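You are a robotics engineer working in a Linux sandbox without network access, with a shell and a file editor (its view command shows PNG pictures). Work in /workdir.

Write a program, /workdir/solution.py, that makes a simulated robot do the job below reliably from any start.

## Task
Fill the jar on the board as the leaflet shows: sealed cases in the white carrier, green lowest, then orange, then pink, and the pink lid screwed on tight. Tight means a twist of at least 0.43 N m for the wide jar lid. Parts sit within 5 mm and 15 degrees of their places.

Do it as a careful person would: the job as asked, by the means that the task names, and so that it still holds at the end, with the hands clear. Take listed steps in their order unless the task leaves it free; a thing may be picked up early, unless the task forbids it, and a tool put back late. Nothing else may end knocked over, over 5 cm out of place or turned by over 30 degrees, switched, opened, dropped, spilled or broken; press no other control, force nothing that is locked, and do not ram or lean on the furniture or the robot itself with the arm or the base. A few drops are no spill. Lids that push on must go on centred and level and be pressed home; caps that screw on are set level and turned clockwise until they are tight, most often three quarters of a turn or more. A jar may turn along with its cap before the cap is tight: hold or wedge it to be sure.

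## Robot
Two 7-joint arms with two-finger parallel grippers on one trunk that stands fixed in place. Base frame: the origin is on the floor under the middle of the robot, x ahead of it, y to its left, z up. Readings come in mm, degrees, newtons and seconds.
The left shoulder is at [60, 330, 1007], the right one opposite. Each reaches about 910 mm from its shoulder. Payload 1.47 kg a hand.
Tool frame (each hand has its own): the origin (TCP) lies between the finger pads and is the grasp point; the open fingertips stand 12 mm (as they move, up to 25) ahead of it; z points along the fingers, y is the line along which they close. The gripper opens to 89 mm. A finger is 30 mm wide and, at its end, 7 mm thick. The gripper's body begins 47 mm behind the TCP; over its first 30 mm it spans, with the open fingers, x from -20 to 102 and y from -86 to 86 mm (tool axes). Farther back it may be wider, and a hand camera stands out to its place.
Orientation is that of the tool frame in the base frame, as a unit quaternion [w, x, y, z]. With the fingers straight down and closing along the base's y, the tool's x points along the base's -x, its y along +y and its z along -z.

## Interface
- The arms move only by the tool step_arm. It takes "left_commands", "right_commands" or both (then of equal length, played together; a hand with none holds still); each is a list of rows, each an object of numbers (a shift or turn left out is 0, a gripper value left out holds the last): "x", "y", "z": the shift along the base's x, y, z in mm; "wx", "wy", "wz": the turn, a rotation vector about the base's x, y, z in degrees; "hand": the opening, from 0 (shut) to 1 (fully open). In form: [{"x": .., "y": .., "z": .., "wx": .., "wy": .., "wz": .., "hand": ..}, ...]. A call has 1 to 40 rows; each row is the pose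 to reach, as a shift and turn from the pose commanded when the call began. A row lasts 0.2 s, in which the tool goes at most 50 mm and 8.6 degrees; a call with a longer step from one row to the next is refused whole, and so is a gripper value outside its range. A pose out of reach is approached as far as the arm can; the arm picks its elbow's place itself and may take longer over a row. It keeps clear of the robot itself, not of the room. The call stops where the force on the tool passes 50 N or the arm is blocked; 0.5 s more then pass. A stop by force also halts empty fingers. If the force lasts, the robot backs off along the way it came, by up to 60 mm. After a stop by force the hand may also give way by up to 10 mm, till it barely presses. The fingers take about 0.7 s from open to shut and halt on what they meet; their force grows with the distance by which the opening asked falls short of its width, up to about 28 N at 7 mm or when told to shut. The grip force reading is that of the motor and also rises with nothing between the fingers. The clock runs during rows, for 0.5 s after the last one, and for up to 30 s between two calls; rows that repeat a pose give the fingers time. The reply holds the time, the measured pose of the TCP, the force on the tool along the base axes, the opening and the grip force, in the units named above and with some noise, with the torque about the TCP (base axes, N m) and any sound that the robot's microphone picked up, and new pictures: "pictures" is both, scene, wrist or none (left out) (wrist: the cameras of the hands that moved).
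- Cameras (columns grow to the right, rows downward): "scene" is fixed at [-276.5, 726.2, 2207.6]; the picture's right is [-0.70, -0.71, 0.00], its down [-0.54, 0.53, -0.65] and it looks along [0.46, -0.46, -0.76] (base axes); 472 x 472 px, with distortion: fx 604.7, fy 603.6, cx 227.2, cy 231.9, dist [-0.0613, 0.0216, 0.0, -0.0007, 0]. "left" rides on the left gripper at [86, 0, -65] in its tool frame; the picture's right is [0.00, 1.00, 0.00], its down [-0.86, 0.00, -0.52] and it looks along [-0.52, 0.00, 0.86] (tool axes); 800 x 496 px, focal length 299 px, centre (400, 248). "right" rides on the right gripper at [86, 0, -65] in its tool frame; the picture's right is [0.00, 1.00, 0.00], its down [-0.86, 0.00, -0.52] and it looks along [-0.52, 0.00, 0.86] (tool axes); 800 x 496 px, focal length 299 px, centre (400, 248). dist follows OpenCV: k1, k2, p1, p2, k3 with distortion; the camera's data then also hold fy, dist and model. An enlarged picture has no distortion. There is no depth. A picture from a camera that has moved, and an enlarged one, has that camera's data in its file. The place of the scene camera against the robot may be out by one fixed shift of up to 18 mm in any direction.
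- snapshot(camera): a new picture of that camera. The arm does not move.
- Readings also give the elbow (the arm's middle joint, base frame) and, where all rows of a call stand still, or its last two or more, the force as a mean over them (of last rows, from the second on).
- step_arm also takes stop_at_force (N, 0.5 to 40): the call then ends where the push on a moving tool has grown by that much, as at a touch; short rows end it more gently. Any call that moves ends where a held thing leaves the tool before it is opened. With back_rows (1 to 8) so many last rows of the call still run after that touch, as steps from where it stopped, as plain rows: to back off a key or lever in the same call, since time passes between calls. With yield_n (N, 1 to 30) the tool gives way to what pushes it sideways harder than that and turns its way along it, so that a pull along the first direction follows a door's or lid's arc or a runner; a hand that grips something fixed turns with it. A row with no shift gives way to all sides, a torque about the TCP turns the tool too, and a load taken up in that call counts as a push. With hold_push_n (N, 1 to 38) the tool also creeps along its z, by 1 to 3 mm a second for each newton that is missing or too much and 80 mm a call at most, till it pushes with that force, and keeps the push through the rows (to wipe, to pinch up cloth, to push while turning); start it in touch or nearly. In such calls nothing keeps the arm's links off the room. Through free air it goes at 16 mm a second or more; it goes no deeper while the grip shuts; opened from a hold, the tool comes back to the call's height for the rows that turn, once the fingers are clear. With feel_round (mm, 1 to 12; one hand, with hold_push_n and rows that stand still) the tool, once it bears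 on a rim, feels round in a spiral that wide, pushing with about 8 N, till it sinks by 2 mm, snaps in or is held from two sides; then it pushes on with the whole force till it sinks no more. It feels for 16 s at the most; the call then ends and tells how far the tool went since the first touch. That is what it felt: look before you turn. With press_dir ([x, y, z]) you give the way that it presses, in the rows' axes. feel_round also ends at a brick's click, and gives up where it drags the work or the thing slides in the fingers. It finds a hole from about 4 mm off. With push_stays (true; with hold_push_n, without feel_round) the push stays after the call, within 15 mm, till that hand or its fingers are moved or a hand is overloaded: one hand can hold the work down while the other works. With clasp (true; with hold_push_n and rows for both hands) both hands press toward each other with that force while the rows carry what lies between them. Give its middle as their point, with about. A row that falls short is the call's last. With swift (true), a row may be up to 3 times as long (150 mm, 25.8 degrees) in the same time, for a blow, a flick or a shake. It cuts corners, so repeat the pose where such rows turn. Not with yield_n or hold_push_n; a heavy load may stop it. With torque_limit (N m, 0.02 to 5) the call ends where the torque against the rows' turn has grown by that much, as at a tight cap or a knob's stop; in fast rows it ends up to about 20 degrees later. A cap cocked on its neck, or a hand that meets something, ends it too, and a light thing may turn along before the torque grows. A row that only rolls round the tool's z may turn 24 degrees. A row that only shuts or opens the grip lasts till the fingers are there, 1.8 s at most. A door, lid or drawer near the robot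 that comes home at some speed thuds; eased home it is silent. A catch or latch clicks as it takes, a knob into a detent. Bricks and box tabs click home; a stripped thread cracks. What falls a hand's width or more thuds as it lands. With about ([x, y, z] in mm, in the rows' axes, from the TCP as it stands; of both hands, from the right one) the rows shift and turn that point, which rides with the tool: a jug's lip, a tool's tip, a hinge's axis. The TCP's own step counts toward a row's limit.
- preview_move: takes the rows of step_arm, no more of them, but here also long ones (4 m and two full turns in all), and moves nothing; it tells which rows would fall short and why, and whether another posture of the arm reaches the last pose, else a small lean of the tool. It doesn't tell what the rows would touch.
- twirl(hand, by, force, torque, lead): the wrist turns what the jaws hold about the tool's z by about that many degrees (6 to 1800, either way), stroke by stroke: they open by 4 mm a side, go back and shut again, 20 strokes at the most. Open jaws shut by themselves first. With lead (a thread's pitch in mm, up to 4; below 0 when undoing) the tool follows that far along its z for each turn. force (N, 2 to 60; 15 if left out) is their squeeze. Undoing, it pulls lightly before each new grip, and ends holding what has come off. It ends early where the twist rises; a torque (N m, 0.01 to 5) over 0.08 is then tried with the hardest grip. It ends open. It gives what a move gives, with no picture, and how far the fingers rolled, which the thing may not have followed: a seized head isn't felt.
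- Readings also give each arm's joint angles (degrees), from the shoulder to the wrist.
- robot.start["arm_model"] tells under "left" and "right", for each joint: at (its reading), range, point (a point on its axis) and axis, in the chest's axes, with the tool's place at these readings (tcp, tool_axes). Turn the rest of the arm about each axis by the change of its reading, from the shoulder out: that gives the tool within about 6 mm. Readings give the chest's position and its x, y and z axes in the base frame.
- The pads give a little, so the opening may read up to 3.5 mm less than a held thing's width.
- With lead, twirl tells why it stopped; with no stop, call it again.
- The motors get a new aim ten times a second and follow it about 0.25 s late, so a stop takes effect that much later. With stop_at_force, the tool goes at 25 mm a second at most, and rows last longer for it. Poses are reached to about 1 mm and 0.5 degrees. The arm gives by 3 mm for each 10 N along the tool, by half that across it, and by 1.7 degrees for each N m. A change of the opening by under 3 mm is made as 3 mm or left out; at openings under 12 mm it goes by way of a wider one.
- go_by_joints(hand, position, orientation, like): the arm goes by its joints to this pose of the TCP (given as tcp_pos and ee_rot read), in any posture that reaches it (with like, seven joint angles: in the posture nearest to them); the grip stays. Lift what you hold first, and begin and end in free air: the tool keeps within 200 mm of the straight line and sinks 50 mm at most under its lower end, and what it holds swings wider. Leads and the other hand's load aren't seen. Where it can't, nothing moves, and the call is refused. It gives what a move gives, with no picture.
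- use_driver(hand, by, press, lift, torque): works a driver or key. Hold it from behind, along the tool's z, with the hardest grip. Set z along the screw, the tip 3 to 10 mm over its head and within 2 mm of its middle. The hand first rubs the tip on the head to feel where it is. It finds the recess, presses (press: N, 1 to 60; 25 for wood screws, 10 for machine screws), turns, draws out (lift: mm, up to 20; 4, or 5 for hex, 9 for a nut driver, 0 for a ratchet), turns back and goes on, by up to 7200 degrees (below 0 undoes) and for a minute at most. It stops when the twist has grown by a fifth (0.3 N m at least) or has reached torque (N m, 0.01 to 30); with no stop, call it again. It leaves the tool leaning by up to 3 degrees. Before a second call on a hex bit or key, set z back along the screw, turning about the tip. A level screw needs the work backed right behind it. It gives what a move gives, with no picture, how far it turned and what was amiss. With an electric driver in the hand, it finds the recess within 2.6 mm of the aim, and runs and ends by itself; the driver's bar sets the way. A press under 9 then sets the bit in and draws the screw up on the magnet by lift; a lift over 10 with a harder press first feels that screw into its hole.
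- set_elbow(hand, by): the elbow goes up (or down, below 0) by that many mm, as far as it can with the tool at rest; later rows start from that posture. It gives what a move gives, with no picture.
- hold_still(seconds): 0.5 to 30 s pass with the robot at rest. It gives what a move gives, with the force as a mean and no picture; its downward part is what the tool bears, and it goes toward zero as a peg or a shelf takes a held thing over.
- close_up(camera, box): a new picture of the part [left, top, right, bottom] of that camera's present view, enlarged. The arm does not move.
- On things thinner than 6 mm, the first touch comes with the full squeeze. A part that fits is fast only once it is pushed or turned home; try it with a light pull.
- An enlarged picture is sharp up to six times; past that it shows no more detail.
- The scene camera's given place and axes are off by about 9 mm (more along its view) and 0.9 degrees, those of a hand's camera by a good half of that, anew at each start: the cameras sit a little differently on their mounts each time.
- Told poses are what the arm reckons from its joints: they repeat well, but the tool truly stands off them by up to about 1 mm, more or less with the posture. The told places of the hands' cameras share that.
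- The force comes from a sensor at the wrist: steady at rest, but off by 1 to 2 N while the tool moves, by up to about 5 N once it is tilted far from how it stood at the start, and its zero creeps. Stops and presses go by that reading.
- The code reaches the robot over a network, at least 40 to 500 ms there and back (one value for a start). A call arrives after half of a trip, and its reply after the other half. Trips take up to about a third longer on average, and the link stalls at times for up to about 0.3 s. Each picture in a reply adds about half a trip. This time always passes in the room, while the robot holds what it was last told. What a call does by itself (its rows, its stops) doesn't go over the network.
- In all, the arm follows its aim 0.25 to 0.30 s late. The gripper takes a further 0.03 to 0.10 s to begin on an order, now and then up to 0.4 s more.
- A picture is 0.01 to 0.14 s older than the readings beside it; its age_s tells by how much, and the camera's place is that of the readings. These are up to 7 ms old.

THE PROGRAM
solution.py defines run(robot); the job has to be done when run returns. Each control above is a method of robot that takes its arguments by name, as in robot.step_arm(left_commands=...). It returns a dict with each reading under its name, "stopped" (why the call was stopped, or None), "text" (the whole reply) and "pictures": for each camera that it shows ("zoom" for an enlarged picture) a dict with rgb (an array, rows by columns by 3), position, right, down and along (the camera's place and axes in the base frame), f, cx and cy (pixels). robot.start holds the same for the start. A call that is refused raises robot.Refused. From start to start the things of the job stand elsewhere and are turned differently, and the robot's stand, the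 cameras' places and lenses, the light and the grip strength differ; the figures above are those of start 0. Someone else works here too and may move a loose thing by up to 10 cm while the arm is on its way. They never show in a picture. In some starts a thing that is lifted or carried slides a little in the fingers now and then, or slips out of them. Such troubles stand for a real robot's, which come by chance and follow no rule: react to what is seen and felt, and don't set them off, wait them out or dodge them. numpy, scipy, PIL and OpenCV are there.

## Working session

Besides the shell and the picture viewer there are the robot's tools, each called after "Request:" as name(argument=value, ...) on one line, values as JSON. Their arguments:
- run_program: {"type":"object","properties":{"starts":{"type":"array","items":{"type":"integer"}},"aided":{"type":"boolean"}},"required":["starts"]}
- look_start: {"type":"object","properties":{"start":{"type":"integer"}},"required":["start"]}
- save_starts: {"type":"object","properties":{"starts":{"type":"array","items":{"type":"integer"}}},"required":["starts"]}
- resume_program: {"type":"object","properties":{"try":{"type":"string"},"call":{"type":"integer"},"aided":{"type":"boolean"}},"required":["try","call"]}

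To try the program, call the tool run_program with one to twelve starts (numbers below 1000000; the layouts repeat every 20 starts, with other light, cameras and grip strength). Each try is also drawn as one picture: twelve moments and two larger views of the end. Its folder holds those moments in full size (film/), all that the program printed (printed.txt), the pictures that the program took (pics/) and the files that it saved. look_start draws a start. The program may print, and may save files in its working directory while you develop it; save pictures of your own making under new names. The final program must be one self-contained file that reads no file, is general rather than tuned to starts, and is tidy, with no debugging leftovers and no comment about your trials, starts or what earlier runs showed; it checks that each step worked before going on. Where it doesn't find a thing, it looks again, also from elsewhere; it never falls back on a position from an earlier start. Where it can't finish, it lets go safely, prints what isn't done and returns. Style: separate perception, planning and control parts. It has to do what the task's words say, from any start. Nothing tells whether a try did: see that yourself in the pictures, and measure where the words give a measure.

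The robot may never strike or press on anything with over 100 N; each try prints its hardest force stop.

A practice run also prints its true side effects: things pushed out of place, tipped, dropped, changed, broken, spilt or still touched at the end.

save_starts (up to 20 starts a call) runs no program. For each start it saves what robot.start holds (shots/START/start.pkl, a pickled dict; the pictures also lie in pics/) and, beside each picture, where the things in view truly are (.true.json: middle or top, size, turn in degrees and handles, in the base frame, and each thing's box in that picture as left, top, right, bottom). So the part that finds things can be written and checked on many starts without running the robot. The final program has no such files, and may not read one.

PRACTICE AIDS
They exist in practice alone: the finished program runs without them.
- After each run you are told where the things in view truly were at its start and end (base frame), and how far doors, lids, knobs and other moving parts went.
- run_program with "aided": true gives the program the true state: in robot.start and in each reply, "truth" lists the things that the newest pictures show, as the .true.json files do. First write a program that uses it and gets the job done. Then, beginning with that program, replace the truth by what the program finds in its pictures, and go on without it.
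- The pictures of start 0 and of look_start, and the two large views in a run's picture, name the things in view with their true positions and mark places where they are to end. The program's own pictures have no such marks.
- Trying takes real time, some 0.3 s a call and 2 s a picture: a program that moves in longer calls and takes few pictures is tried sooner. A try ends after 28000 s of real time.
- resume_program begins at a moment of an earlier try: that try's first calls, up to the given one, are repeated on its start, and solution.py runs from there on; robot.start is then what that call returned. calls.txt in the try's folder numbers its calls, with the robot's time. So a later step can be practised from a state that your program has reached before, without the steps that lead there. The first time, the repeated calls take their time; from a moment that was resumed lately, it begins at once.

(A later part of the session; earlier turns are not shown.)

Request:
run_program(starts=[384,385,404,405,425], aided=true)

```text
start 384: the program ran to its end; ended at 276 s after 193 calls; force stops 0; side effects: none; picture: runs/023_start384/film.png
truly, at the start (base frame, mm): case carrier middle [355.0, 10.0, 805.0], turned -60.0 degrees; sealed case middle [509.0, 283.0, 770.0], turned -47.0 degrees; sealed case middle [334.0, 245.0, 770.0], turned -110.0 degrees; sealed case middle [283.0, -188.0, 766.0], turned -34.0 degrees; sealed case middle [444.0, 238.0, 770.0], turned -63.0 degrees; sealed case middle [448.0, 155.0, 770.0], turned -158.0 degrees; sealed case middle [305.0, -265.0, 770.0], turned 141.0 degrees; sealed case middle [506.0, 182.0, 770.0], turned -96.0 degrees; sealed case middle [377.0, -243.0, 770.0], turned -113.0 degrees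; sealed case middle [309.0, 188.0, 770.0], turned 94.0 degrees; wide jar lid middle [485.0, -175.0, 782.0], turned -90.0 degrees; wide jar middle [487.0, 10.0, 810.0], turned -90.0 degrees; jar board middle [427.0, 10.0, 759.0], turned -90.0 degrees; jar leaflet middle [670.0, -325.0, 883.0], turned -90.0 degrees; jar lid middle [655.0, -48.0, 859.0], turned -160.0 degrees; knobbed jar middle [655.0, -48.0, 800.0], turned -160.0 degrees
truly, at the end (base frame, mm): case carrier middle [362.0, 10.0, 805.0], turned -55.0 degrees; sealed case middle [509.0, 283.0, 770.0], turned -47.0 degrees; sealed case middle [332.0, 8.0, 774.0], turned -82.0 degrees; sealed case middle [282.0, -188.0, 766.0], turned -34.0 degrees; sealed case middle [331.0, 4.0, 792.0], turned -116.0 degrees; sealed case middle [474.0, 163.0, 770.0], turned -154.0 degrees; sealed case middle [305.0, -265.0, 770.0], turned 141.0 degrees; sealed case middle [511.0, 184.0, 770.0], turned -89.0 degrees; sealed case middle [377.0, -243.0, 770.0], turned -113.0 degrees; sealed case middle [309.0, 188.0, 770.0], turned 94.0 degrees; wide jar lid middle [485.0, -175.0, 782.0], turned -90.0 degrees; jar board middle [427.0, 10.0, 759.0], turned -90.0 degrees; wide jar middle [487.0, 10.0, 810.0], turned -90.0 degrees; jar lid middle [655.0, -48.0, 859.0], turned -160.0 degrees; knobbed jar middle [655.0, -48.0, 800.0], turned -160.0 degrees; case lid middle [744.0, -13.0, 784.0], turned to -0.0 degrees (shut 0.0, open 170.0)
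truly, parts that move: case lid turns from 0 (shut) to 170 (open) degrees: -0 at the start, -0 to -0 on the way, -0 at the end; case lid turns from 0 (shut) to 170 (open) degrees: -0 at the start, -0 to -0 on the way, -0 at the end; case lid turns from 0 (shut) to 170 (open) degrees: -0 at the start, -0 to -0 on the way, -0 at the end; case lid turns from 0 (shut) to 170 (open) degrees: -0 at the start, -0 to -0 on the way, -0 at the end
[40] trouble the orange case slipped out of the fingers
calls 193 robot s 275.4 real s 612

start 385: the program ran to its end; ended at 99 s after 53 calls; force stops 1, the hardest at 50 N; side effects: jar carrier is still touched; sealed orange is still touched; picture: runs/023_start385/film.png
truly, at the start (base frame, mm): case carrier middle [305.0, 60.0, 805.0], turned -60.0 degrees; sealed case middle [496.0, 310.0, 770.0], turned 92.0 degrees; sealed case middle [476.0, 174.0, 770.0], turned -82.0 degrees; sealed case middle [478.0, -43.0, 770.0], turned -89.0 degrees; sealed case middle [284.0, 215.0, 770.0], turned -141.0 degrees; sealed case middle [414.0, 215.0, 770.0], turned -5.0 degrees; sealed case middle [282.0, -201.0, 770.0], turned 58.0 degrees; sealed case middle [378.0, 339.0, 770.0], turned 78.0 degrees; sealed case middle [318.0, -100.0, 770.0], turned 66.0 degrees; sealed case middle [343.0, 192.0, 770.0], turned 0.0 degrees; wide jar lid middle [419.0, -226.0, 781.0], turned -116.0 degrees; wide jar middle [437.0, 60.0, 810.0], turned -90.0 degrees; jar board middle [377.0, 60.0, 759.0], turned -90.0 degrees; jar lid middle [605.0, 2.0, 859.0], turned -160.0 degrees; jar leaflet middle [620.0, -275.0, 883.0], turned -90.0 degrees; knobbed jar middle [605.0, 2.0, 800.0], turned -160.0 degrees
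truly, at the end (base frame, mm): case carrier middle [307.0, 58.0, 805.0], turned -61.0 degrees; sealed case middle [279.0, 58.0, 774.0], turned -92.0 degrees; sealed case middle [476.0, 174.0, 770.0], turned -82.0 degrees; sealed case middle [478.0, -43.0, 770.0], turned -89.0 degrees; sealed case middle [279.0, 60.0, 822.0], turned -100.0 degrees; sealed case middle [414.0, 215.0, 770.0], turned -5.0 degrees; sealed case middle [282.0, -201.0, 770.0], turned 58.0 degrees; sealed case middle [378.0, 339.0, 770.0], turned 78.0 degrees; sealed case middle [318.0, -100.0, 770.0], turned 66.0 degrees; sealed case middle [343.0, 192.0, 770.0], turned 0.0 degrees; wide jar lid middle [419.0, -226.0, 781.0], turned -116.0 degrees; jar board middle [377.0, 60.0, 759.0], turned -90.0 degrees; wide jar middle [437.0, 60.0, 810.0], turned -90.0 degrees; jar lid middle [605.0, 2.0, 859.0], turned -160.0 degrees; knobbed jar middle [605.0, 2.0, 800.0], turned -160.0 degrees; earplug middle [686.0, 39.0, 758.0], turned -81.0 degrees
truly, parts that move: case lid turns from 0 (shut) to 170 (open) degrees: -0 at the start, -0 to -0 on the way, -0 at the end; case lid turns from 0 (shut) to 170 (open) degrees: -0 at the start, -0 to -0 on the way, -0 at the end; case lid turns from 0 (shut) to 170 (open) degrees: -0 at the start, -0 to -0 on the way, -0 at the end
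[53] the left arm was stopped short of its goal
calls 53 robot s 98.5 real s 214

start 404: the program ran to its end; ended at 153 s after 95 calls; force stops 0; side effects: none; picture: runs/023_start404/film.png
truly, at the start (base frame, mm): case carrier middle [355.0, 10.0, 805.0], turned -60.0 degrees; sealed case middle [509.0, 283.0, 770.0], turned -47.0 degrees; sealed case middle [334.0, 245.0, 770.0], turned -110.0 degrees; sealed case middle [283.0, -188.0, 766.0], turned -34.0 degrees; sealed case middle [444.0, 238.0, 770.0], turned -63.0 degrees; sealed case middle [448.0, 155.0, 770.0], turned -158.0 degrees; sealed case middle [305.0, -265.0, 770.0], turned 141.0 degrees; sealed case middle [506.0, 182.0, 770.0], turned -96.0 degrees; sealed case middle [377.0, -243.0, 770.0], turned -113.0 degrees; sealed case middle [309.0, 188.0, 770.0], turned 94.0 degrees; wide jar lid middle [485.0, -175.0, 782.0], turned -90.0 degrees; jar leaflet middle [670.0, -325.0, 883.0], turned -90.0 degrees; wide jar middle [487.0, 10.0, 810.0], turned -90.0 degrees; jar board middle [427.0, 10.0, 759.0], turned -90.0 degrees; jar lid middle [655.0, -48.0, 859.0], turned -160.0 degrees; case lid middle [603.0, 342.0, 769.0], turned to -0.0 degrees (shut 0.0, open 170.0)
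truly, at the end (base frame, mm): case carrier middle [353.0, 14.0, 805.0], turned -50.0 degrees; sealed case middle [509.0, 283.0, 770.0], turned -47.0 degrees; sealed case middle [325.0, 9.0, 774.0], turned -76.0 degrees; sealed case middle [283.0, -188.0, 766.0], turned -34.0 degrees; sealed case middle [444.0, 238.0, 770.0], turned -63.0 degrees; sealed case middle [329.0, 5.0, 792.0], turned -79.0 degrees; sealed case middle [305.0, -265.0, 770.0], turned 141.0 degrees; sealed case middle [506.0, 182.0, 770.0], turned -96.0 degrees; sealed case middle [377.0, -243.0, 770.0], turned -113.0 degrees; sealed case middle [309.0, 188.0, 770.0], turned 94.0 degrees; wide jar lid middle [485.0, -175.0, 782.0], turned -90.0 degrees; jar board middle [427.0, 10.0, 759.0], turned -90.0 degrees; wide jar middle [487.0, 10.0, 810.0], turned -90.0 degrees; jar lid middle [655.0, -48.0, 859.0], turned -160.0 degrees; knobbed jar middle [655.0, -48.0, 800.0], turned -160.0 degrees; case lid middle [744.0, -13.0, 784.0], turned to -0.0 degrees (shut 0.0, open 170.0)
truly, parts that move: case lid turns from 0 (shut) to 170 (open) degrees: -0 at the start, -0 to -0 on the way, -0 at the end; case lid turns from 0 (shut) to 170 (open) degrees: -0 at the start, -0 to -0 on the way, -0 at the end; case lid turns from 0 (shut) to 170 (open) degrees: -0 at the start, -0 to -0 on the way, -0 at the end; case lid turns from 0 (shut) to 170 (open) degrees: -0 at the start, -0 to -0 on the way, -0 at the end
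recent call last):
  File "solution.py", line 1986, in run
    if 'RESUME' in globals(): RESUME(robot)
                              ~~~~~~^^^^^^^
  File "solution.py", line 2028, in RESUME
    f,d=seen(arm.look_at(car.pose.apply(30*UP),62),1)
        ~~~~^^^^^^^^^^^^^^^^^^^^^^^^^^^^^^^^^^^^^^^^^
  File "solution.py", line 2023, in seen
    job.gauge_carrier(view,car); car.pose=car.pose.at_height(Z)
    ~~~~~~~~~~~~~~~~~^^^^^^^^^^
  File "solution.py", line 1548, in gauge_carrier
    raise Trouble("the carrier is not seen where it was")
<run_path>.Trouble: the carrier is not seen where it was

calls 95 robot s 152.2 real s 332

start 405: the program ran to its end; ended at 103 s after 54 calls; force stops 0; side effects: jar carrier is still touched; sealed orange is still touched; picture: runs/023_start405/film.png
truly, at the start (base frame, mm): case carrier middle [305.0, 60.0, 805.0], turned -60.0 degrees; sealed case middle [496.0, 310.0, 770.0], turned 92.0 degrees; sealed case middle [476.0, 174.0, 770.0], turned -82.0 degrees; sealed case middle [478.0, -43.0, 770.0], turned -89.0 degrees; sealed case middle [284.0, 215.0, 770.0], turned -141.0 degrees; sealed case middle [414.0, 215.0, 770.0], turned -5.0 degrees; sealed case middle [282.0, -201.0, 770.0], turned 58.0 degrees; sealed case middle [378.0, 339.0, 770.0], turned 78.0 degrees; sealed case middle [318.0, -100.0, 770.0], turned 66.0 degrees; sealed case middle [343.0, 192.0, 770.0], turned 0.0 degrees; wide jar lid middle [419.0, -226.0, 781.0], turned -116.0 degrees; jar leaflet middle [620.0, -275.0, 883.0], turned -90.0 degrees; jar lid middle [605.0, 2.0, 859.0], turned -160.0 degrees; wide jar middle [437.0, 60.0, 810.0], turned -90.0 degrees; knobbed jar middle [605.0, 2.0, 800.0], turned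 -160.0 degrees; jar board middle [377.0, 60.0, 759.0], turned -90.0 degrees
truly, at the end (base frame, mm): case carrier middle [311.0, 55.0, 805.0], turned -58.0 degrees; sealed case middle [283.0, 56.0, 774.0], turned -86.0 degrees; sealed case middle [476.0, 174.0, 770.0], turned -82.0 degrees; sealed case middle [478.0, -43.0, 770.0], turned -89.0 degrees; sealed case middle [282.0, 56.0, 818.0], turned -77.0 degrees; sealed case middle [414.0, 215.0, 770.0], turned -5.0 degrees; sealed case middle [282.0, -201.0, 770.0], turned 58.0 degrees; sealed case middle [378.0, 339.0, 770.0], turned 78.0 degrees; sealed case middle [318.0, -100.0, 770.0], turned 66.0 degrees; sealed case middle [343.0, 192.0, 770.0], turned 0.0 degrees; wide jar lid middle [419.0, -226.0, 781.0], turned -116.0 degrees; jar board middle [377.0, 60.0, 759.0], turned -90.0 degrees; wide jar middle [437.0, 60.0, 810.0], turned -90.0 degrees; jar lid middle [605.0, 2.0, 859.0], turned -160.0 degrees; knobbed jar middle [605.0, 2.0, 800.0], turned -160.0 degrees; earplug middle [686.0, 39.0, 758.0], turned -81.0 degrees
truly, parts that move: case lid turns from 0 (shut) to 170 (open) degrees: -0 at the start, -0 to -0 on the way, -0 at the end; case lid turns from 0 (shut) to 170 (open) degrees: -0 at the start, -0 to -0 on the way, -0 at the end; case lid turns from 0 (shut) to 170 (open) degrees: -0 at the start, -0 to -0 on the way, -0 at the end
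[54] the left arm was stopped short of its goal
calls 54 robot s 103.2 real s 216

start 425: the program ran to its end; ended at 111 s after 56 calls; force stops 0; side effects: none; picture: runs/023_start425/film.png
truly, at the start (base frame, mm): case carrier middle [305.0, 60.0, 805.0], turned -60.0 degrees; sealed case middle [496.0, 310.0, 770.0], turned 92.0 degrees; sealed case middle [476.0, 174.0, 770.0], turned -82.0 degrees; sealed case middle [478.0, -43.0, 770.0], turned -89.0 degrees; sealed case middle [284.0, 215.0, 770.0], turned -141.0 degrees; sealed case middle [414.0, 215.0, 770.0], turned -5.0 degrees; sealed case middle [282.0, -201.0, 770.0], turned 58.0 degrees; sealed case middle [378.0, 339.0, 770.0], turned 78.0 degrees; sealed case middle [318.0, -100.0, 770.0], turned 66.0 degrees; sealed case middle [343.0, 192.0, 770.0], turned 0.0 degrees; wide jar lid middle [419.0, -226.0, 781.0], turned -116.0 degrees; jar leaflet middle [620.0, -275.0, 883.0], turned -90.0 degrees; jar lid middle [605.0, 2.0, 859.0], turned -160.0 degrees; wide jar middle [437.0, 60.0, 810.0], turned -90.0 degrees; jar board middle [377.0, 60.0, 759.0], turned -90.0 degrees; knobbed jar middle [605.0, 2.0, 800.0], turned -160.0 degrees
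truly, at the end (base frame, mm): case carrier middle [303.0, 55.0, 805.0], turned -68.0 degrees; sealed case middle [276.0, 59.0, 774.0], turned -97.0 degrees; sealed case middle [476.0, 174.0, 770.0], turned -82.0 degrees; sealed case middle [478.0, -43.0, 770.0], turned -89.0 degrees; sealed case middle [275.0, 58.0, 792.0], turned -109.0 degrees; sealed case middle [414.0, 215.0, 770.0], turned -5.0 degrees; sealed case middle [282.0, -201.0, 770.0], turned 58.0 degrees; sealed case middle [378.0, 339.0, 770.0], turned 78.0 degrees; sealed case middle [318.0, -100.0, 770.0], turned 66.0 degrees; sealed case middle [343.0, 192.0, 770.0], turned 0.0 degrees; wide jar lid middle [419.0, -226.0, 781.0], turned -116.0 degrees; jar board middle [377.0, 60.0, 759.0], turned -90.0 degrees; wide jar middle [437.0, 60.0, 810.0], turned -90.0 degrees; jar lid middle [605.0, 2.0, 859.0], turned -160.0 degrees; knobbed jar middle [605.0, 2.0, 800.0], turned -160.0 degrees; case lid middle [694.0, 37.0, 784.0], turned to -0.0 degrees (shut 0.0, open 170.0)
truly, parts that move: case lid turns from 0 (shut) to 170 (open) degrees: -0 at the start, -0 to -0 on the way, -0 at the end; case lid turns from 0 (shut) to 170 (open) degrees: -0 at the start, -0 to -0 on the way, -0 at the end; case lid turns from 0 (shut) to 170 (open) degrees: -0 at the start, -0 to -0 on the way, -0 at the end
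recent call last):
  File "solution.py", line 1986, in run
    if 'RESUME' in globals(): RESUME(robot)
                              ~~~~~~^^^^^^^
  File "solution.py", line 2028, in RESUME
    f,d=seen(arm.look_at(car.pose.apply(30*UP),62),1)
        ~~~~^^^^^^^^^^^^^^^^^^^^^^^^^^^^^^^^^^^^^^^^^
  File "solution.py", line 2023, in seen
    job.gauge_carrier(view,car); car.pose=car.pose.at_height(Z)
    ~~~~~~~~~~~~~~~~~^^^^^^^^^^
  File "solution.py", line 1548, in gauge_carrier
    raise Trouble("the carrier is not seen where it was")
<run_path>.Trouble: the carrier is not seen where it was

calls 56 robot s 110.5 real s 242
```

```bash
cd /workdir; grep -h DROP runs/023_start*/log.txt | cut -c1-90; for s in 385 405 425; do grep -v drift runs/023_start$s/log.txt | grep -B8 -m1 -E "PRINT the|Traceback" | cut -c1-200; done
```

```text
[ 65 101.6] DROP -0.5 -0.3 -0.6  4.2 0.6 2.3 0.70  -7.3 2.3 0.3 0.81
[ 73 112.0] DROP 0.6 0.2 -0.9  4.2 0.6 2.2 0.71  9.3 0.3 1.9 0.79
[ 81 122.8] DROP 3.0 -0.9 -0.7  4.1 0.7 1.9 0.71  -5.8 -0.2 -2.8 0.80
[ 89 133.5] DROP -5.0 -0.9 0.2  3.3 1.0 1.3 0.70  -1.2 2.8 0.4 0.80
[ 97 144.3] DROP 4.0 0.7 -0.3  5.2 -0.3 -1.0 0.69  -1.2 1.7 -0.2 0.81
[105 155.2] DROP 6.8 0.4 0.2  4.0 0.4 -1.2 0.70  7.0 0.2 3.7 0.80
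[113 166.2] DROP -9.7 0.7 -0.4  4.1 0.7 -1.4 0.70  -4.4 -0.2 1.0 0.78
[121 177.1] DROP -10.6 -0.1 -0.0  4.1 0.7 -1.3 0.70  -6.0 0.2 0.1 0.77
[129 188.2] DROP 1.3 -0.3 -0.9  5.4 2.2 -0.7 0.71  2.6 -0.8 4.6 0.81
[137 198.7] DROP -6.2 -0.3 -1.0  5.4 2.2 -1.0 0.70  -3.6 -0.6 2.9 0.79
[145 209.4] DROP 4.4 0.3 0.9  5.7 2.5 -1.0 0.70  21.0 1.9 -2.3 0.74
[153 220.2] DROP -2.9 0.3 0.7  4.5 2.1 1.1 0.70  -5.4 0.5 1.3 0.81
[161 231.2] DROP 4.5 -1.0 0.2  2.1 1.7 0.1 0.71  5.5 -0.4 0.9 0.78
[169 242.3] DROP 3.4 0.8 1.2  2.0 2.0 -0.1 0.70  -1.4 -1.4 3.7 0.80
[177 253.1] DROP 8.5 -0.8 -0.5  2.0 1.9 -0.1 0.70  11.9 2.2 -0.8 0.74
[185 264.4] DROP -2.1 0.3 1.1  2.0 3.2 -0.3 0.69  -6.6 0.1 0.8 0.78
[193 275.4] DROP -7.8 0.6 -0.7  4.1 2.4 -0.2 0.70  -23.6 2.9 2.0 0.44
[ 55  93.5] DROP -7.2 0.5 0.2  2.0 2.3 -0.7 0.73  -7.2 -0.2 -1.7 0.83
[ 63 105.3] DROP -1.2 -0.9 -0.6  1.9 2.4 -0.4 0.72  1.1 -1.3 5.1 0.86
[ 71 117.2] DROP 2.7 -0.3 -0.7  1.8 2.6 -0.5 0.72  -2.1 -0.0 -1.6 0.82
[ 79 128.8] DROP -7.0 0.5 0.5  1.6 2.3 -0.7 0.72  -5.4 1.2 1.8 0.82
[ 87 140.6] DROP -0.2 -0.5 0.2  6.3 3.0 -0.9 0.72  1.1 -1.3 1.9 0.82
[ 47  91.6] l step  [281.9  59.9 926.1] err [-0.2  0.1  0.3 -0.   0.2 -0.3] open 50.0 F [0.0, -0.8, -0.1] T [0.12, 0.0, 0.0] j7 -130  
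[ 48  91.6]    fit ['carrier'] sup 0.60 [305.3  60.  760.8] yaw 60.1 tilt 0.0 moved [-0.   0.   0.1  0.   0.   0. ]
[ 49  93.8] l step  [281.   60.  816.2] err [-0.  -0.   0.1 -0.   0.2 -0.3] open 50.0 F [0.3, -0.6, 0.2] T [0.1, 0.05, 0.0] j7 -130  
[ 50  94.8] l step  [280.8  60.3 815.9] err [-0.2  0.3 -0.2  0.1  0.2  0.2] open 34.8 F [0.2, -0.5, 0.2] T [0.08, 0.02, -0.01] j7 -129  
[ 51  96.4] l step  [281.3  60.2 910.7] err [-0.5  0.3 -0.1  0.1  0.2  0.3] open 34.8 F [0.4, -1.0, -0.3] T [0.16, 0.06, -0.01] j7 -129  
[ 52  96.4]    fit ['orange'] sup 0.90 [ 2.4 -0.  24.4] yaw 160.9 tilt 179.1 moved [-1.6 -0.  -0.6 -0.1 -0.8  0. ]
[ 52  96.4]    fit ['carrier'] sup 0.56 [305.4  60.  760.7] yaw 60.0 tilt 0.0 moved [ 0.1  0.  -0.1  0.   0.  -0.1]
[ 53  98.5] l step  [282.2  59.7 845.7] err [ 1.  -0.8 13.6  0.   0.6  0.1] open 34.8 F [0.1, -1.1, 2.5] T [0.05, 0.04, 0.0] j7 -141 stopped in row 5 (left hand): the force on the tool passed its limi
[ 53  98.5] PRINT the left arm was stopped short of its goal
[ 48  94.7]    fit ['carrier'] sup 0.59 [306.9  60.5 760.6] yaw 60.2 tilt 0.0 moved [-0.1 -0.   0.7  0.   0.   0. ]
[ 49  97.1] l step  [284.1  60.9 815.1] err [ 0.1 -0.1 -0.1  0.2 -0.1 -0. ] open 49.9 F [-0.4, 0.5, 0.2] T [-0.07, -0.04, -0.01] j7 -129  
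[ 50  98.1] l step  [284.   61.2 815. ] err [-0.   0.2 -0.2  0.1 -0.1 -0. ] open 35.2 F [-0.3, 0.4, 0.0] T [-0.03, -0.03, 0.0] j7 -129  
[ 51  99.7] l step  [282.9  60.9 909.6] err [-0.5  0.5 -0.3  0.2  0.   0.3] open 35.2 F [-0.4, 0.3, -0.3] T [-0.02, -0.05, 0.02] j7 -129  
[ 52  99.7]    fit ['orange'] sup 0.91 [ 4.1  0.  23.7] yaw 179.1 tilt 179.5 moved [ 0.1  0.  -1.3 -0.  -0.5  0.1]
[ 52  99.7]    fit ['carrier'] sup 0.54 [307.4  60.6 760.4] yaw 60.4 tilt 0.0 moved [0.5 0.1 0.5 0.  0.  0.2]
[ 53 102.4] l step  [286.6  57.6 842.1] err [ 2.7 -3.8 11.6 -1.1 -1.2  0. ] open 35.2 F [-3.6, 3.9, 22.7] T [-0.32, -0.33, 0.01] j7 -117  
[ 54 103.2] l step  [287.1  57.2 841.5] err [ 3.2 -4.2 11.  -1.4 -1.4  0. ] open 35.2 F [-7.0, 4.9, 44.0] T [-0.6, -0.63, 0.01] j7 -117  
[ 54 103.2] PRINT the left arm was stopped short of its goal
[ 50 103.1] l step  [280.2  61.6 815.8] err [-0.3  0.3 -0.1 -0.2  0.1 -0.1] open 35.3 F [-0.2, -0.1, 0.5] T [0.02, -0.04, 0.0] j7 -130  
[ 51 104.8] l step  [281.   61.  910.5] err [-0.4  0.4 -0.1 -0.1  0.2 -0.1] open 35.3 F [-0.2, 0.5, -0.1] T [-0.06, -0.03, 0.0] j7 -130  
[ 52 104.8]    fit ['orange'] sup 0.91 [ 2.8  0.  24.5] yaw 122.2 tilt 179.3 moved [-1.2  0.  -0.5 -0.3 -0.6 -0.2]
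[ 52 104.8]    fit ['carrier'] sup 0.59 [304.9  60.8 760.7] yaw 59.4 tilt 0.0 moved [-0.   0.2  0.1  0.   0.  -0.5]
[ 53 107.5] l step  [280.5  61.5 831.9] err [-0.1 -0.1 -0.2 -0.2  0.1 -0. ] open 35.3 F [-0.3, 0.4, 0.1] T [-0.05, -0.06, 0.01] j7 -143  
[ 54 108.6] l step  [280.4  61.6 831.9] err [-0.2  0.  -0.2 -0.1 -0.  -0. ] open 40.0 F [0.1, 0.2, 0.1] T [-0.02, 0.01, 0.0] j7 -143  
[ 55 110.5] l step  [281.7  60.6 910.4] err [ 0.3 -0.  -0.2 -0.2  0.   0.2] open 49.9 F [0.2, 0.3, 0.2] T [-0.04, 0.02, 0.01] j7 -130  
[ 56 110.5]    fit ['carrier'] sup 0.23 [305.4  60.7 760.5] yaw 59.3 tilt 0.0 moved [ 0.5 -0.1 -0.2 -0.  -0.  -0.1]
[ 56 110.5] Traceback (most recent call last):
```

```bash
cd /workdir; ls; wc -l src/*; cat build.sh
```

```text
build.sh
dev
exp
pics
runs
shots
solution.py
src
start0
  161 src/a_geometry.py
   95 src/b_parts.py
  186 src/c_core.py
   35 src/d_calib.py
   90 src/e_models.py
  231 src/f_find.py
  148 src/g_scene.py
   59 src/h_reach.py
  241 src/i_plan.py
  136 src/j_control.py
  445 src/k_job.py
 1827 total
#!/bin/bash
# usage: build.sh [final | extra.py]
cd /workdir
python3 - "$@" <<'P'
import sys,glob
s='\n\n\n'.join(open(f).read().strip('\n') for f in sorted(glob.glob('src/*.py')))+'\n'
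if sys.argv[1:]!=['final']:
    s+=open('dev/debug.py').read()
    for f in sys.argv[1:]: s+='\n'+open(f).read()
open('solution.py','w').write(s); compile(s,'solution.py','exec'); print(len(s.splitlines()),'lines')
P
```

```bash
cd /workdir; cat src/a_geometry.py src/b_parts.py src/c_core.py
```

```text
"""Fill the jar as the leaflet shows: carrier in, green, orange and pink cases, lid on tight.

Lengths are in mm, angles in degrees, and places in the robot's base frame unless said otherwise.
The file has five parts: geometry, perception, planning, control and the job itself.
"""
import collections
import copy
import functools
import itertools
import re
from dataclasses import dataclass, field, replace

import cv2
import numpy as np
from scipy import ndimage
from scipy.spatial import ConvexHull
from scipy.spatial.transform import Rotation

# =====================================================================================
# Geometry
# =====================================================================================

UP = np.array([0.0, 0.0, 1.0])


def unit(v):
    v = np.asarray(v, float)
    return v / (np.linalg.norm(v, axis=-1, keepdims=True) + 1e-12)


def wrap(angle, period=360.0):
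    return (angle + period / 2) % period - period / 2


def heading(angle):
    """Level unit vector(s) at the given angle(s) from x."""
    a = np.radians(angle)
    return np.stack([np.cos(a), np.sin(a), np.zeros_like(a)], axis=-1)


def bearing(v):
    return float(np.degrees(np.arctan2(v[1], v[0])))


def grid(*axes):
    return np.stack(np.meshgrid(*axes, indexing="ij"), axis=-1).reshape(-1, len(axes))


def span(half, step):
    return np.arange(-round(half / step), round(half / step) + 1) * step


def turn(rotvec):
    return Rotation.from_rotvec(np.asarray(rotvec, float), degrees=True).as_matrix()


def rotvec(matrix):
    return Rotation.from_matrix(matrix).as_rotvec(degrees=True)


class Pose:
    """A rigid frame: origin `p` and axes as the columns of `R`."""

    def __init__(self, p=(0, 0, 0), R=None):
        self.p = np.array(p, float)
        self.R = np.eye(3) if R is None else np.array(R, float)

    @staticmethod
    def level(p, yaw=0.0):
        return Pose(p, turn([0, 0, yaw]))

    def __mul__(self, other):
        return Pose(self.apply(other.p), self.R @ other.R)

    def inverse(self):
        return Pose(-self.p @ self.R, self.R.T)

    def apply(self, points):
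        return np.asarray(points, float) @ self.R.T + self.p

    def local(self, points):
        return (np.asarray(points, float) - self.p) @ self.R

    def shifted(self, shift):
        return Pose(self.p + shift, self.R)

    def at_height(self, z):
        return Pose([self.p[0], self.p[1], z], self.R)

    def stepped(self, step):
        """This frame shifted by step[:3] and turned about its origin by step[3:]."""
        return Pose(self.p + step[:3], turn(step[3:6]) @ self.R)

    def step_to(self, other):
        return np.r_[other.p - self.p, rotvec(other.R @ self.R.T)]

    def way_to(self, other, count):
        """Evenly spaced frames on the straight way to another, which is the last of them."""
        step = self.step_to(other)
        return [self.stepped(step * (k + 1) / count) for k in range(count)]

    def near(self, other, mm, degrees):
        step = self.step_to(other)
        return np.linalg.norm(step[:3]) <= mm and np.linalg.norm(step[3:]) <= degrees

    def backed(self, distance):
        """This frame drawn back along its own z."""
        return self.shifted(-distance * self.R[:, 2])

    def levelled(self):
        return Pose.level(self.p, self.yaw)

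    @property
    def yaw(self):
        """Turn about the vertical that is left when the tilt is taken out."""
        return float(np.degrees(np.arctan2(self.R[1, 0] - self.R[0, 1], self.R[0, 0] + self.R[1, 1])))

    @property
    def tilt(self):
        return float(np.degrees(np.arccos(np.clip(self.R[2, 2], -1, 1))))


class Solid:
    """A convex body, given by its corners."""

    def __init__(self, corners):
        self.corners = np.asarray(corners, float)
        self.hull = ConvexHull(self.corners)
        self.planes = np.unique(self.hull.equations.round(4), axis=0)
        self.bounds = self.corners.min(0), self.corners.max(0)

    def wires(self, spacing=6.0):
        """Points along the edges and across the faces."""
        pairs = {tuple(sorted(pair)) for face in self.hull.simplices for pair in itertools.combinations(face, 2)}
        points = np.concatenate([np.linspace(a, b, int(np.linalg.norm(b - a) / spacing) + 2)
                                 for a, b in self.corners[np.array(sorted(pairs))]])
        return points[np.unique(np.round(points * 2 / spacing), axis=0, return_index=True)[1]]

    def touches(self, points, margin):
        """Whether any of the points lies in the body, grown by the margin."""
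        points = points[np.all((points > self.bounds[0] - margin) & (points < self.bounds[1] + margin), axis=1)]
        return bool(np.any((points @ self.planes[:, :3].T + self.planes[:, 3]).max(1) < margin))

    def hides(self, points, eye, margin):
        """Whether the body, grown by the margin, lies between each point and the eye."""
        here = points @ self.planes[:, :3].T + self.planes[:, 3] - margin
        there = self.planes[:, :3] @ eye + self.planes[:, 3] - margin
        crossing = here / np.where(here == there, 1e-9, here - there)
        enter = np.where(here > 0, np.where(there < 0, crossing, 2), 0).max(1)
        leave = np.where((here <= 0) & (there > 0), crossing, 1).min(1)
        return enter < leave


def box(x, y, z):
    return Solid(grid(x, y, z))


def spindle(profile, sides, centre=(0, 0, 0), phase=0.0):
    """A body of rotation about z with the given (radius, height) pairs."""
    ring = heading(phase + np.arange(sides) * 360.0 / sides)
    return Solid(np.concatenate([radius * ring + z * UP + centre for radius, z in profile]))
# ---- The parts and the gripper -------------------------------------------------------

# Board frame: origin on its top under the jar's axis, x across the board away from the robot.
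BOARD_X, BOARD_Y, BOARD_THICKNESS = (-195.0, 75.0), (-280.0, 280.0), 11.0
JAR_HEIGHT, JAR_FLOOR, JAR_MOUTH, JAR_RADIUS = 98.0, 4.0, 54.0, 63.0
JAR_BODY = spindle([(JAR_RADIUS, 0), (JAR_RADIUS, 80), (58, JAR_HEIGHT)], 24)
JAR_FOOT = spindle([(60.6, 0), (60.6, JAR_FLOOR)], 8, phase=22.5)
CHOCKS = [Solid(Pose.level([0, 0, 0], angle).apply(grid((57, 67), (-17.5, 17.5), (0, 7))))
          for angle in (45, 135, 225, 315)]
BOARD_SLAB = box(BOARD_X, BOARD_Y, (-BOARD_THICKNESS, 0))
TABLE = box((-600, 600), (-900, 900), (-100, -BOARD_THICKNESS))

# Carrier frame: origin under the middle of its disc, x through the middle of a bay.
CARRIER_HEIGHT, CARRIER_FLOOR = 89.0, 3.0
BAYS, BAY_ANGLES, BAY_RADIUS = range(3), (0.0, 120.0, 240.0), 27.5
CARRIER_DISC = spindle([(50.5, 0), (50.5, CARRIER_FLOOR)], 60)
CARRIER_POST = spindle([(15.1, CARRIER_FLOOR), (15.1, 57)], 3, phase=60)
CARRIER_KNOB = spindle([(6.4, 57), (8, 87), (6.9, CARRIER_HEIGHT)], 24)
CARRIER_PINS = [spindle([(1.85, CARRIER_FLOOR), (1.85, 59), (0.9, 60)], 8,
                        turn([0, 0, angle]) @ [44.3, side * 18.25, 0])
                for angle in BAY_ANGLES for side in (1, -1)]

# Lid frame: origin in the middle of its lower rim.
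LID_SKIRT, LID_HEIGHT = 18.0, 42.0
LID_TIGHT, LID_PITCH = 0.43, 3.5  # N m, and mm a turn
LID_LOOSE, LID_HOME = 88.8, 85.2  # height of its rim over the board when set on the jar, and when tight
LID_CAP = spindle([(59.1, 0), (59.35, LID_SKIRT - 1.1), (58.2, LID_SKIRT)], 60)
LID_KNOB = spindle([(13.5, LID_SKIRT), (14, LID_HEIGHT - 3), (11.5, LID_HEIGHT)], 24)

# Case frame: origin in its middle, x toward the sealed side, z through the sealed top.
CASE_WIDTH, CASE_HEIGHT = 34.7, 18.2
LAYERS = ("green", "orange", "pink")


def rounded_box(half_width, half_height, corner, edge):
    corners = []
    for quarter, swing, rise, side in itertools.product(range(4), range(0, 91, 18), range(0, 91, 30), (1, -1)):
        middle = (half_width - corner) * np.sqrt(2) * heading(45 + 90 * quarter)
        radius = corner - edge + edge * np.cos(np.radians(rise))
        height = half_height - edge + edge * np.sin(np.radians(rise))
        corners.append(middle + radius * heading(90 * quarter + swing) + side * height * UP)
    return Solid(corners)


CASE_BODY = rounded_box(CASE_WIDTH / 2, CASE_HEIGHT / 2, 7.3, 3.0)


@dataclass(eq=False)
class Part:
    """What the hand has to know of a kind of part."""
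    solids: list
    middle: float   # height of its middle in its own frame
    radius: float   # of a ball about that middle that holds all of it
    width: float    # between the fingers that hold it
    opening: float  # of the fingers on their way to it

    def __post_init__(self):
        self.wires = np.concatenate([solid.wires() for solid in self.solids])
        self.footprint = np.linalg.norm(self.wires[:, :2], axis=1).max()


CASE = Part([CASE_BODY], 0.0, 26.0, CASE_WIDTH, 45.0)
CARRIER = Part([CARRIER_DISC, CARRIER_POST, CARRIER_KNOB] + CARRIER_PINS, 35.0, 62.0, 15.7, 34.0)
LID = Part([LID_CAP, LID_KNOB], 14.0, 62.0, 27.5, 46.0)
PARTS = {"carrier": CARRIER, "lid": LID, **dict.fromkeys(LAYERS, CASE)}

# The leaflet shows the carrier with one bay toward the robot.
CARRIER_SEATS = [Pose.level([0, 0, JAR_FLOOR], 180.0 + angle) for angle in BAY_ANGLES]


def case_seat(layer, bay):
    """The place of a case in the carrier's frame, with its seal outward."""
    angle = BAY_ANGLES[bay]
    return Pose.level(BAY_RADIUS * heading(angle) + (CARRIER_FLOOR + (layer + 0.5) * CASE_HEIGHT) * UP, angle)


# Tool frame: origin between the pads, x toward the camera, z along the fingers.
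FULL_OPENING = 88.8
DOWN = turn([0, 180, 0])
HAND_BODY = [box((-22, 22), (-52, 52), (-80, -47)), box((-60, 45), (-52, 52), (-250, -80)),
             box((72, 106), (-22, 22), (-100, -58)), box((20, 100), (-12, 12), (-125, -75))]


def fingertip(opening):
    """How far the fingertips stand ahead of the TCP."""
    return 25.0 - (opening / 2 - 10.0) ** 2 / 89.0


def finger_solids(opening):
    """Pad, back plate and links of both fingers."""
    inner, tip = opening / 2, fingertip(opening)
    pad = grid((-15.2, 15.2), (inner, inner + 7), (tip - 40, tip))
    plate = grid((-8, 8), (inner, inner + 14), (tip - 42, tip - 11))
    links = np.r_[grid((-8, 8), (inner, inner + 15.5), [tip - 41]), grid((-8, 8), (10, 59 + opening / 3), (-47, -77))]
    return [Solid(corners * [1, side, 1]) for side in (1, -1) for corners in (pad, plate, links)]
# =====================================================================================
# Perception: pictures and the fitting of outlines
# =====================================================================================


class View:
    """A picture and the pose of the camera that took it (x right, y down, z ahead)."""

    def __init__(self, picture, camera, screens=(), board_chroma=(0.25, -0.32)):
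        self.camera = camera
        self.screens = list(screens)  # (solid, pose) of what is in the way
        self.board_chroma = np.array(board_chroma)
        self.f = float(picture["f"])
        self.centre = np.array([picture["cx"], picture["cy"]], float) - 0.5
        self.rgb = np.asarray(picture["rgb"], np.float32)
        self.size = np.array(self.rgb.shape[1::-1])
        self.smooth = cv2.GaussianBlur(self.rgb, (0, 0), 0.8) + np.float32(0.04 * np.percentile(self.rgb[::4, ::4], 90) + 1)
        self.log = np.log(self.smooth)

    def within(self, frame):
        """The same view, with all places counted in another frame."""
        view, back = copy.copy(self), frame.inverse()
        view.camera = back * self.camera
        view.screens = [(solid, back * where) for solid, where in self.screens]
        return view

    def behind(self, screens):
        """The same view, with more things that may be in the way."""
        view = copy.copy(self)
        view.screens = self.screens + list(screens)
        return view

    def project(self, points):
        q = self.camera.local(points)
        return self.centre + self.f * q[..., :2] / np.maximum(q[..., 2:], 1e-3)

    def rays(self, pixels):
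        q = (np.asarray(pixels, float) - self.centre) / self.f
        return np.concatenate([q, np.ones_like(q[..., :1])], axis=-1) @ self.camera.R.T

    def on_level(self, pixels, z):
        """Where the rays through these pixels meet the height z."""
        rays = self.rays(pixels)
        return self.camera.p + rays * (z - self.camera.p[2]) / np.minimum(rays[..., 2:], -1e-3)

    def scale(self, point):
        """Pixels per mm at a point."""
        return self.f / max(self.camera.local(point)[2], 1.0)

    def shows(self, pixels, margin=2):
        return np.all((pixels >= margin) & (pixels <= self.size - 1 - margin), axis=-1)

    def sees(self, points):
        """Which points have nothing between them and the camera."""
        seen = np.ones(len(points), bool)
        for solid, where in self.screens:
            seen &= ~solid.hides(where.local(points), where.local(self.camera.p), 1.0)
        return seen


def sample(image, pixels):
    """Bilinear samples of an image at an array of pixel places (..., 2)."""
    pixels = np.asarray(pixels, np.float32)
    flat = pixels.reshape(-1, 2)
    padded = np.zeros((-(-len(flat) // 512) * 512, 2), np.float32)
    padded[:len(flat)] = flat
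    values = cv2.remap(image, padded.reshape(-1, 512, 2), None, cv2.INTER_LINEAR,
                       borderMode=cv2.BORDER_REPLICATE)
    return values.reshape(len(padded), -1)[:len(flat)].reshape(pixels.shape[:-1] + image.shape[2:])


@dataclass
class Outline:
    """Points on the edges of a thing, in its own frame."""
    points: np.ndarray
    tangents: np.ndarray
    outward: np.ndarray   # any direction that leads from the thing across the edge
    contrast: np.ndarray  # expected change of log colour on the way out; zero if unknown

    def __getitem__(self, keep):
        return Outline(self.points[keep], self.tangents[keep], self.outward[keep], self.contrast[keep])

    def __add__(self, other):
        return Outline(*(np.concatenate([a, b]) for a, b in zip(vars(self).values(), vars(other).values())))

    def __len__(self):
        return len(self.points)


GAMMA = 2.2  # a lens blurs light, not pixel values
BRIGHTER = np.ones(3) / np.sqrt(3)
ANY = np.zeros(3)


def line(start, end, count, outward, contrast=ANY):
    points = np.linspace(np.array(start, float), np.array(end, float), count)
    same = np.ones((count, 1))
    return Outline(points, same * unit(points[-1] - points[0]), same * outward, same * contrast)


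def circle(radius, z, count, contrast=ANY):
    angles = np.arange(count) * 360.0 / count
    return Outline(radius * heading(angles) + z * UP, heading(angles + 90), heading(angles),
                   np.ones((count, 1)) * contrast)


def joined(outlines):
    outlines = list(outlines)
    return sum(outlines[1:], outlines[0])


def project_outline(view, pose, outline):
    """Pixel places of an outline and its outward normals in the picture."""
    pixels = view.project(pose.apply(outline.points))
    along = unit(view.project(pose.apply(outline.points + 0.05 * outline.tangents)) - pixels)
    normals = np.stack([along[:, 1], -along[:, 0]], axis=1)
    out = view.project(pose.apply(outline.points + 0.05 * outline.outward)) - pixels
    return pixels, normals * np.where((normals * out).sum(1) < 0, -1, 1)[:, None]


def find_edges(view, pixels, normals, contrast, reach, width):
    """For each point the offset (px) along its normal to the best edge, and that edge's strength."""
    spacing = max(0.5, reach / 16)
    offsets = span(reach + 6 * spacing, spacing)
    sideways = np.linspace(-width, width, 5)[:, None, None, None] * (normals[:, ::-1] * [1, -1])[:, None]
    places = pixels[:, None] + offsets[:, None] * normals[:, None] + sideways
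    profiles = sample(view.smooth, places).mean(0) ** GAMMA
    slopes = ndimage.gaussian_filter1d(profiles, 1.4, axis=1, order=1, mode="nearest") * 3.5 / GAMMA
    slopes = (slopes / ndimage.gaussian_filter1d(profiles, 6.0 / spacing, axis=1, mode="nearest"))[:, 5:-5]
    offsets = offsets[5:-5]
    known = contrast.any(1)[:, None]
    strength = np.where(known, (slopes * contrast[:, None]).sum(2), np.linalg.norm(slopes, axis=2))
    peaks = (strength[:, 1:-1] >= strength[:, :-2]) & (strength[:, 1:-1] >= strength[:, 2:])
    nearness = np.exp(-0.8 * (offsets[1:-1] / reach) ** 2)
    best = np.argmax(np.where(peaks, strength[:, 1:-1] * nearness, -1), axis=1) + 1
    rows = np.arange(len(best))
    before, at, after = (strength[rows, best + k] for k in (-1, 0, 1))
    vertex = np.clip(0.5 * (after - before) / (2 * at - before - after + 1e-9), -0.5, 0.5)
    return offsets[best] + vertex * spacing, np.where(peaks[rows, best - 1], np.maximum(at, 0), 0)


@dataclass
class Fit:
    pose: Pose
    support: float  # share of the outline that lies on an edge of the picture


def fit_outline(views, outline_of, pose, freedom, reaches, faint=0.08, tolerance=0.4):
    """Move a pose till the thing's outline lies on the edges of the pictures.

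    outline_of(view, pose) gives the outline that a view should show. `freedom` holds the spread
    allowed for the shift and the turn about the first pose, `reaches` how far (mm) edges are sought
    in each round, and `faint` the strength below which an edge counts less.
    """
    first, support = pose, 0.0
    stiffness = np.r_[1 / np.maximum(np.array(freedom, float), 1e-3), 1 / 0.15] ** 2
    for reach in reaches:
        rows, misses, weights = [], [], []
        for view in views:
            outline = outline_of(view, pose)
            pixels, normals = project_outline(view, pose, outline)
            seen = view.shows(pixels, 3)
            if not seen.any():
                continue
            outline, pixels, normals = outline[seen], pixels[seen], normals[seen]
            scale = view.scale(pose.apply(outline.points.mean(0)))
            offsets, strength = find_edges(view, pixels, normals, outline.contrast,
                                           max(reach * scale, 1.5), max(0.6 * scale, 1.0))
            columns = [((view.project(pose.stepped(step).apply(outline.points)) - pixels) * normals).sum(1)
                       for step in 0.01 * np.eye(6)]
            # The last column lets the whole outline swell a little, as blur makes it do.
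            rows.append(np.c_[np.array(columns).T / (0.01 * scale), np.ones(len(pixels))])
            misses.append(offsets / scale)
            weights.append(strength ** 2 / (strength ** 2 + faint ** 2))
        if not rows:
            return Fit(pose, 0.0)
        rows, misses, weights = map(np.concatenate, (rows, misses, weights))
        strayed, step = np.r_[first.step_to(pose), 0], np.zeros(7)
        for width in (reach, reach / 2, reach / 3, reach / 4, reach / 4):
            width = max(width, tolerance / 2)
            w = weights / (1 + ((misses - rows @ step) / width) ** 2) ** 2 / (2 * width) ** 2
            step = np.linalg.solve(rows.T @ (rows * w[:, None]) + np.diag(stiffness),
                                   rows.T @ (w * misses) - stiffness * strayed)
        pose = pose.stepped(step)
        support = float(np.mean(weights * np.exp(-0.5 * ((misses - rows @ step) / tolerance) ** 2)))
    return Fit(pose, support)
```

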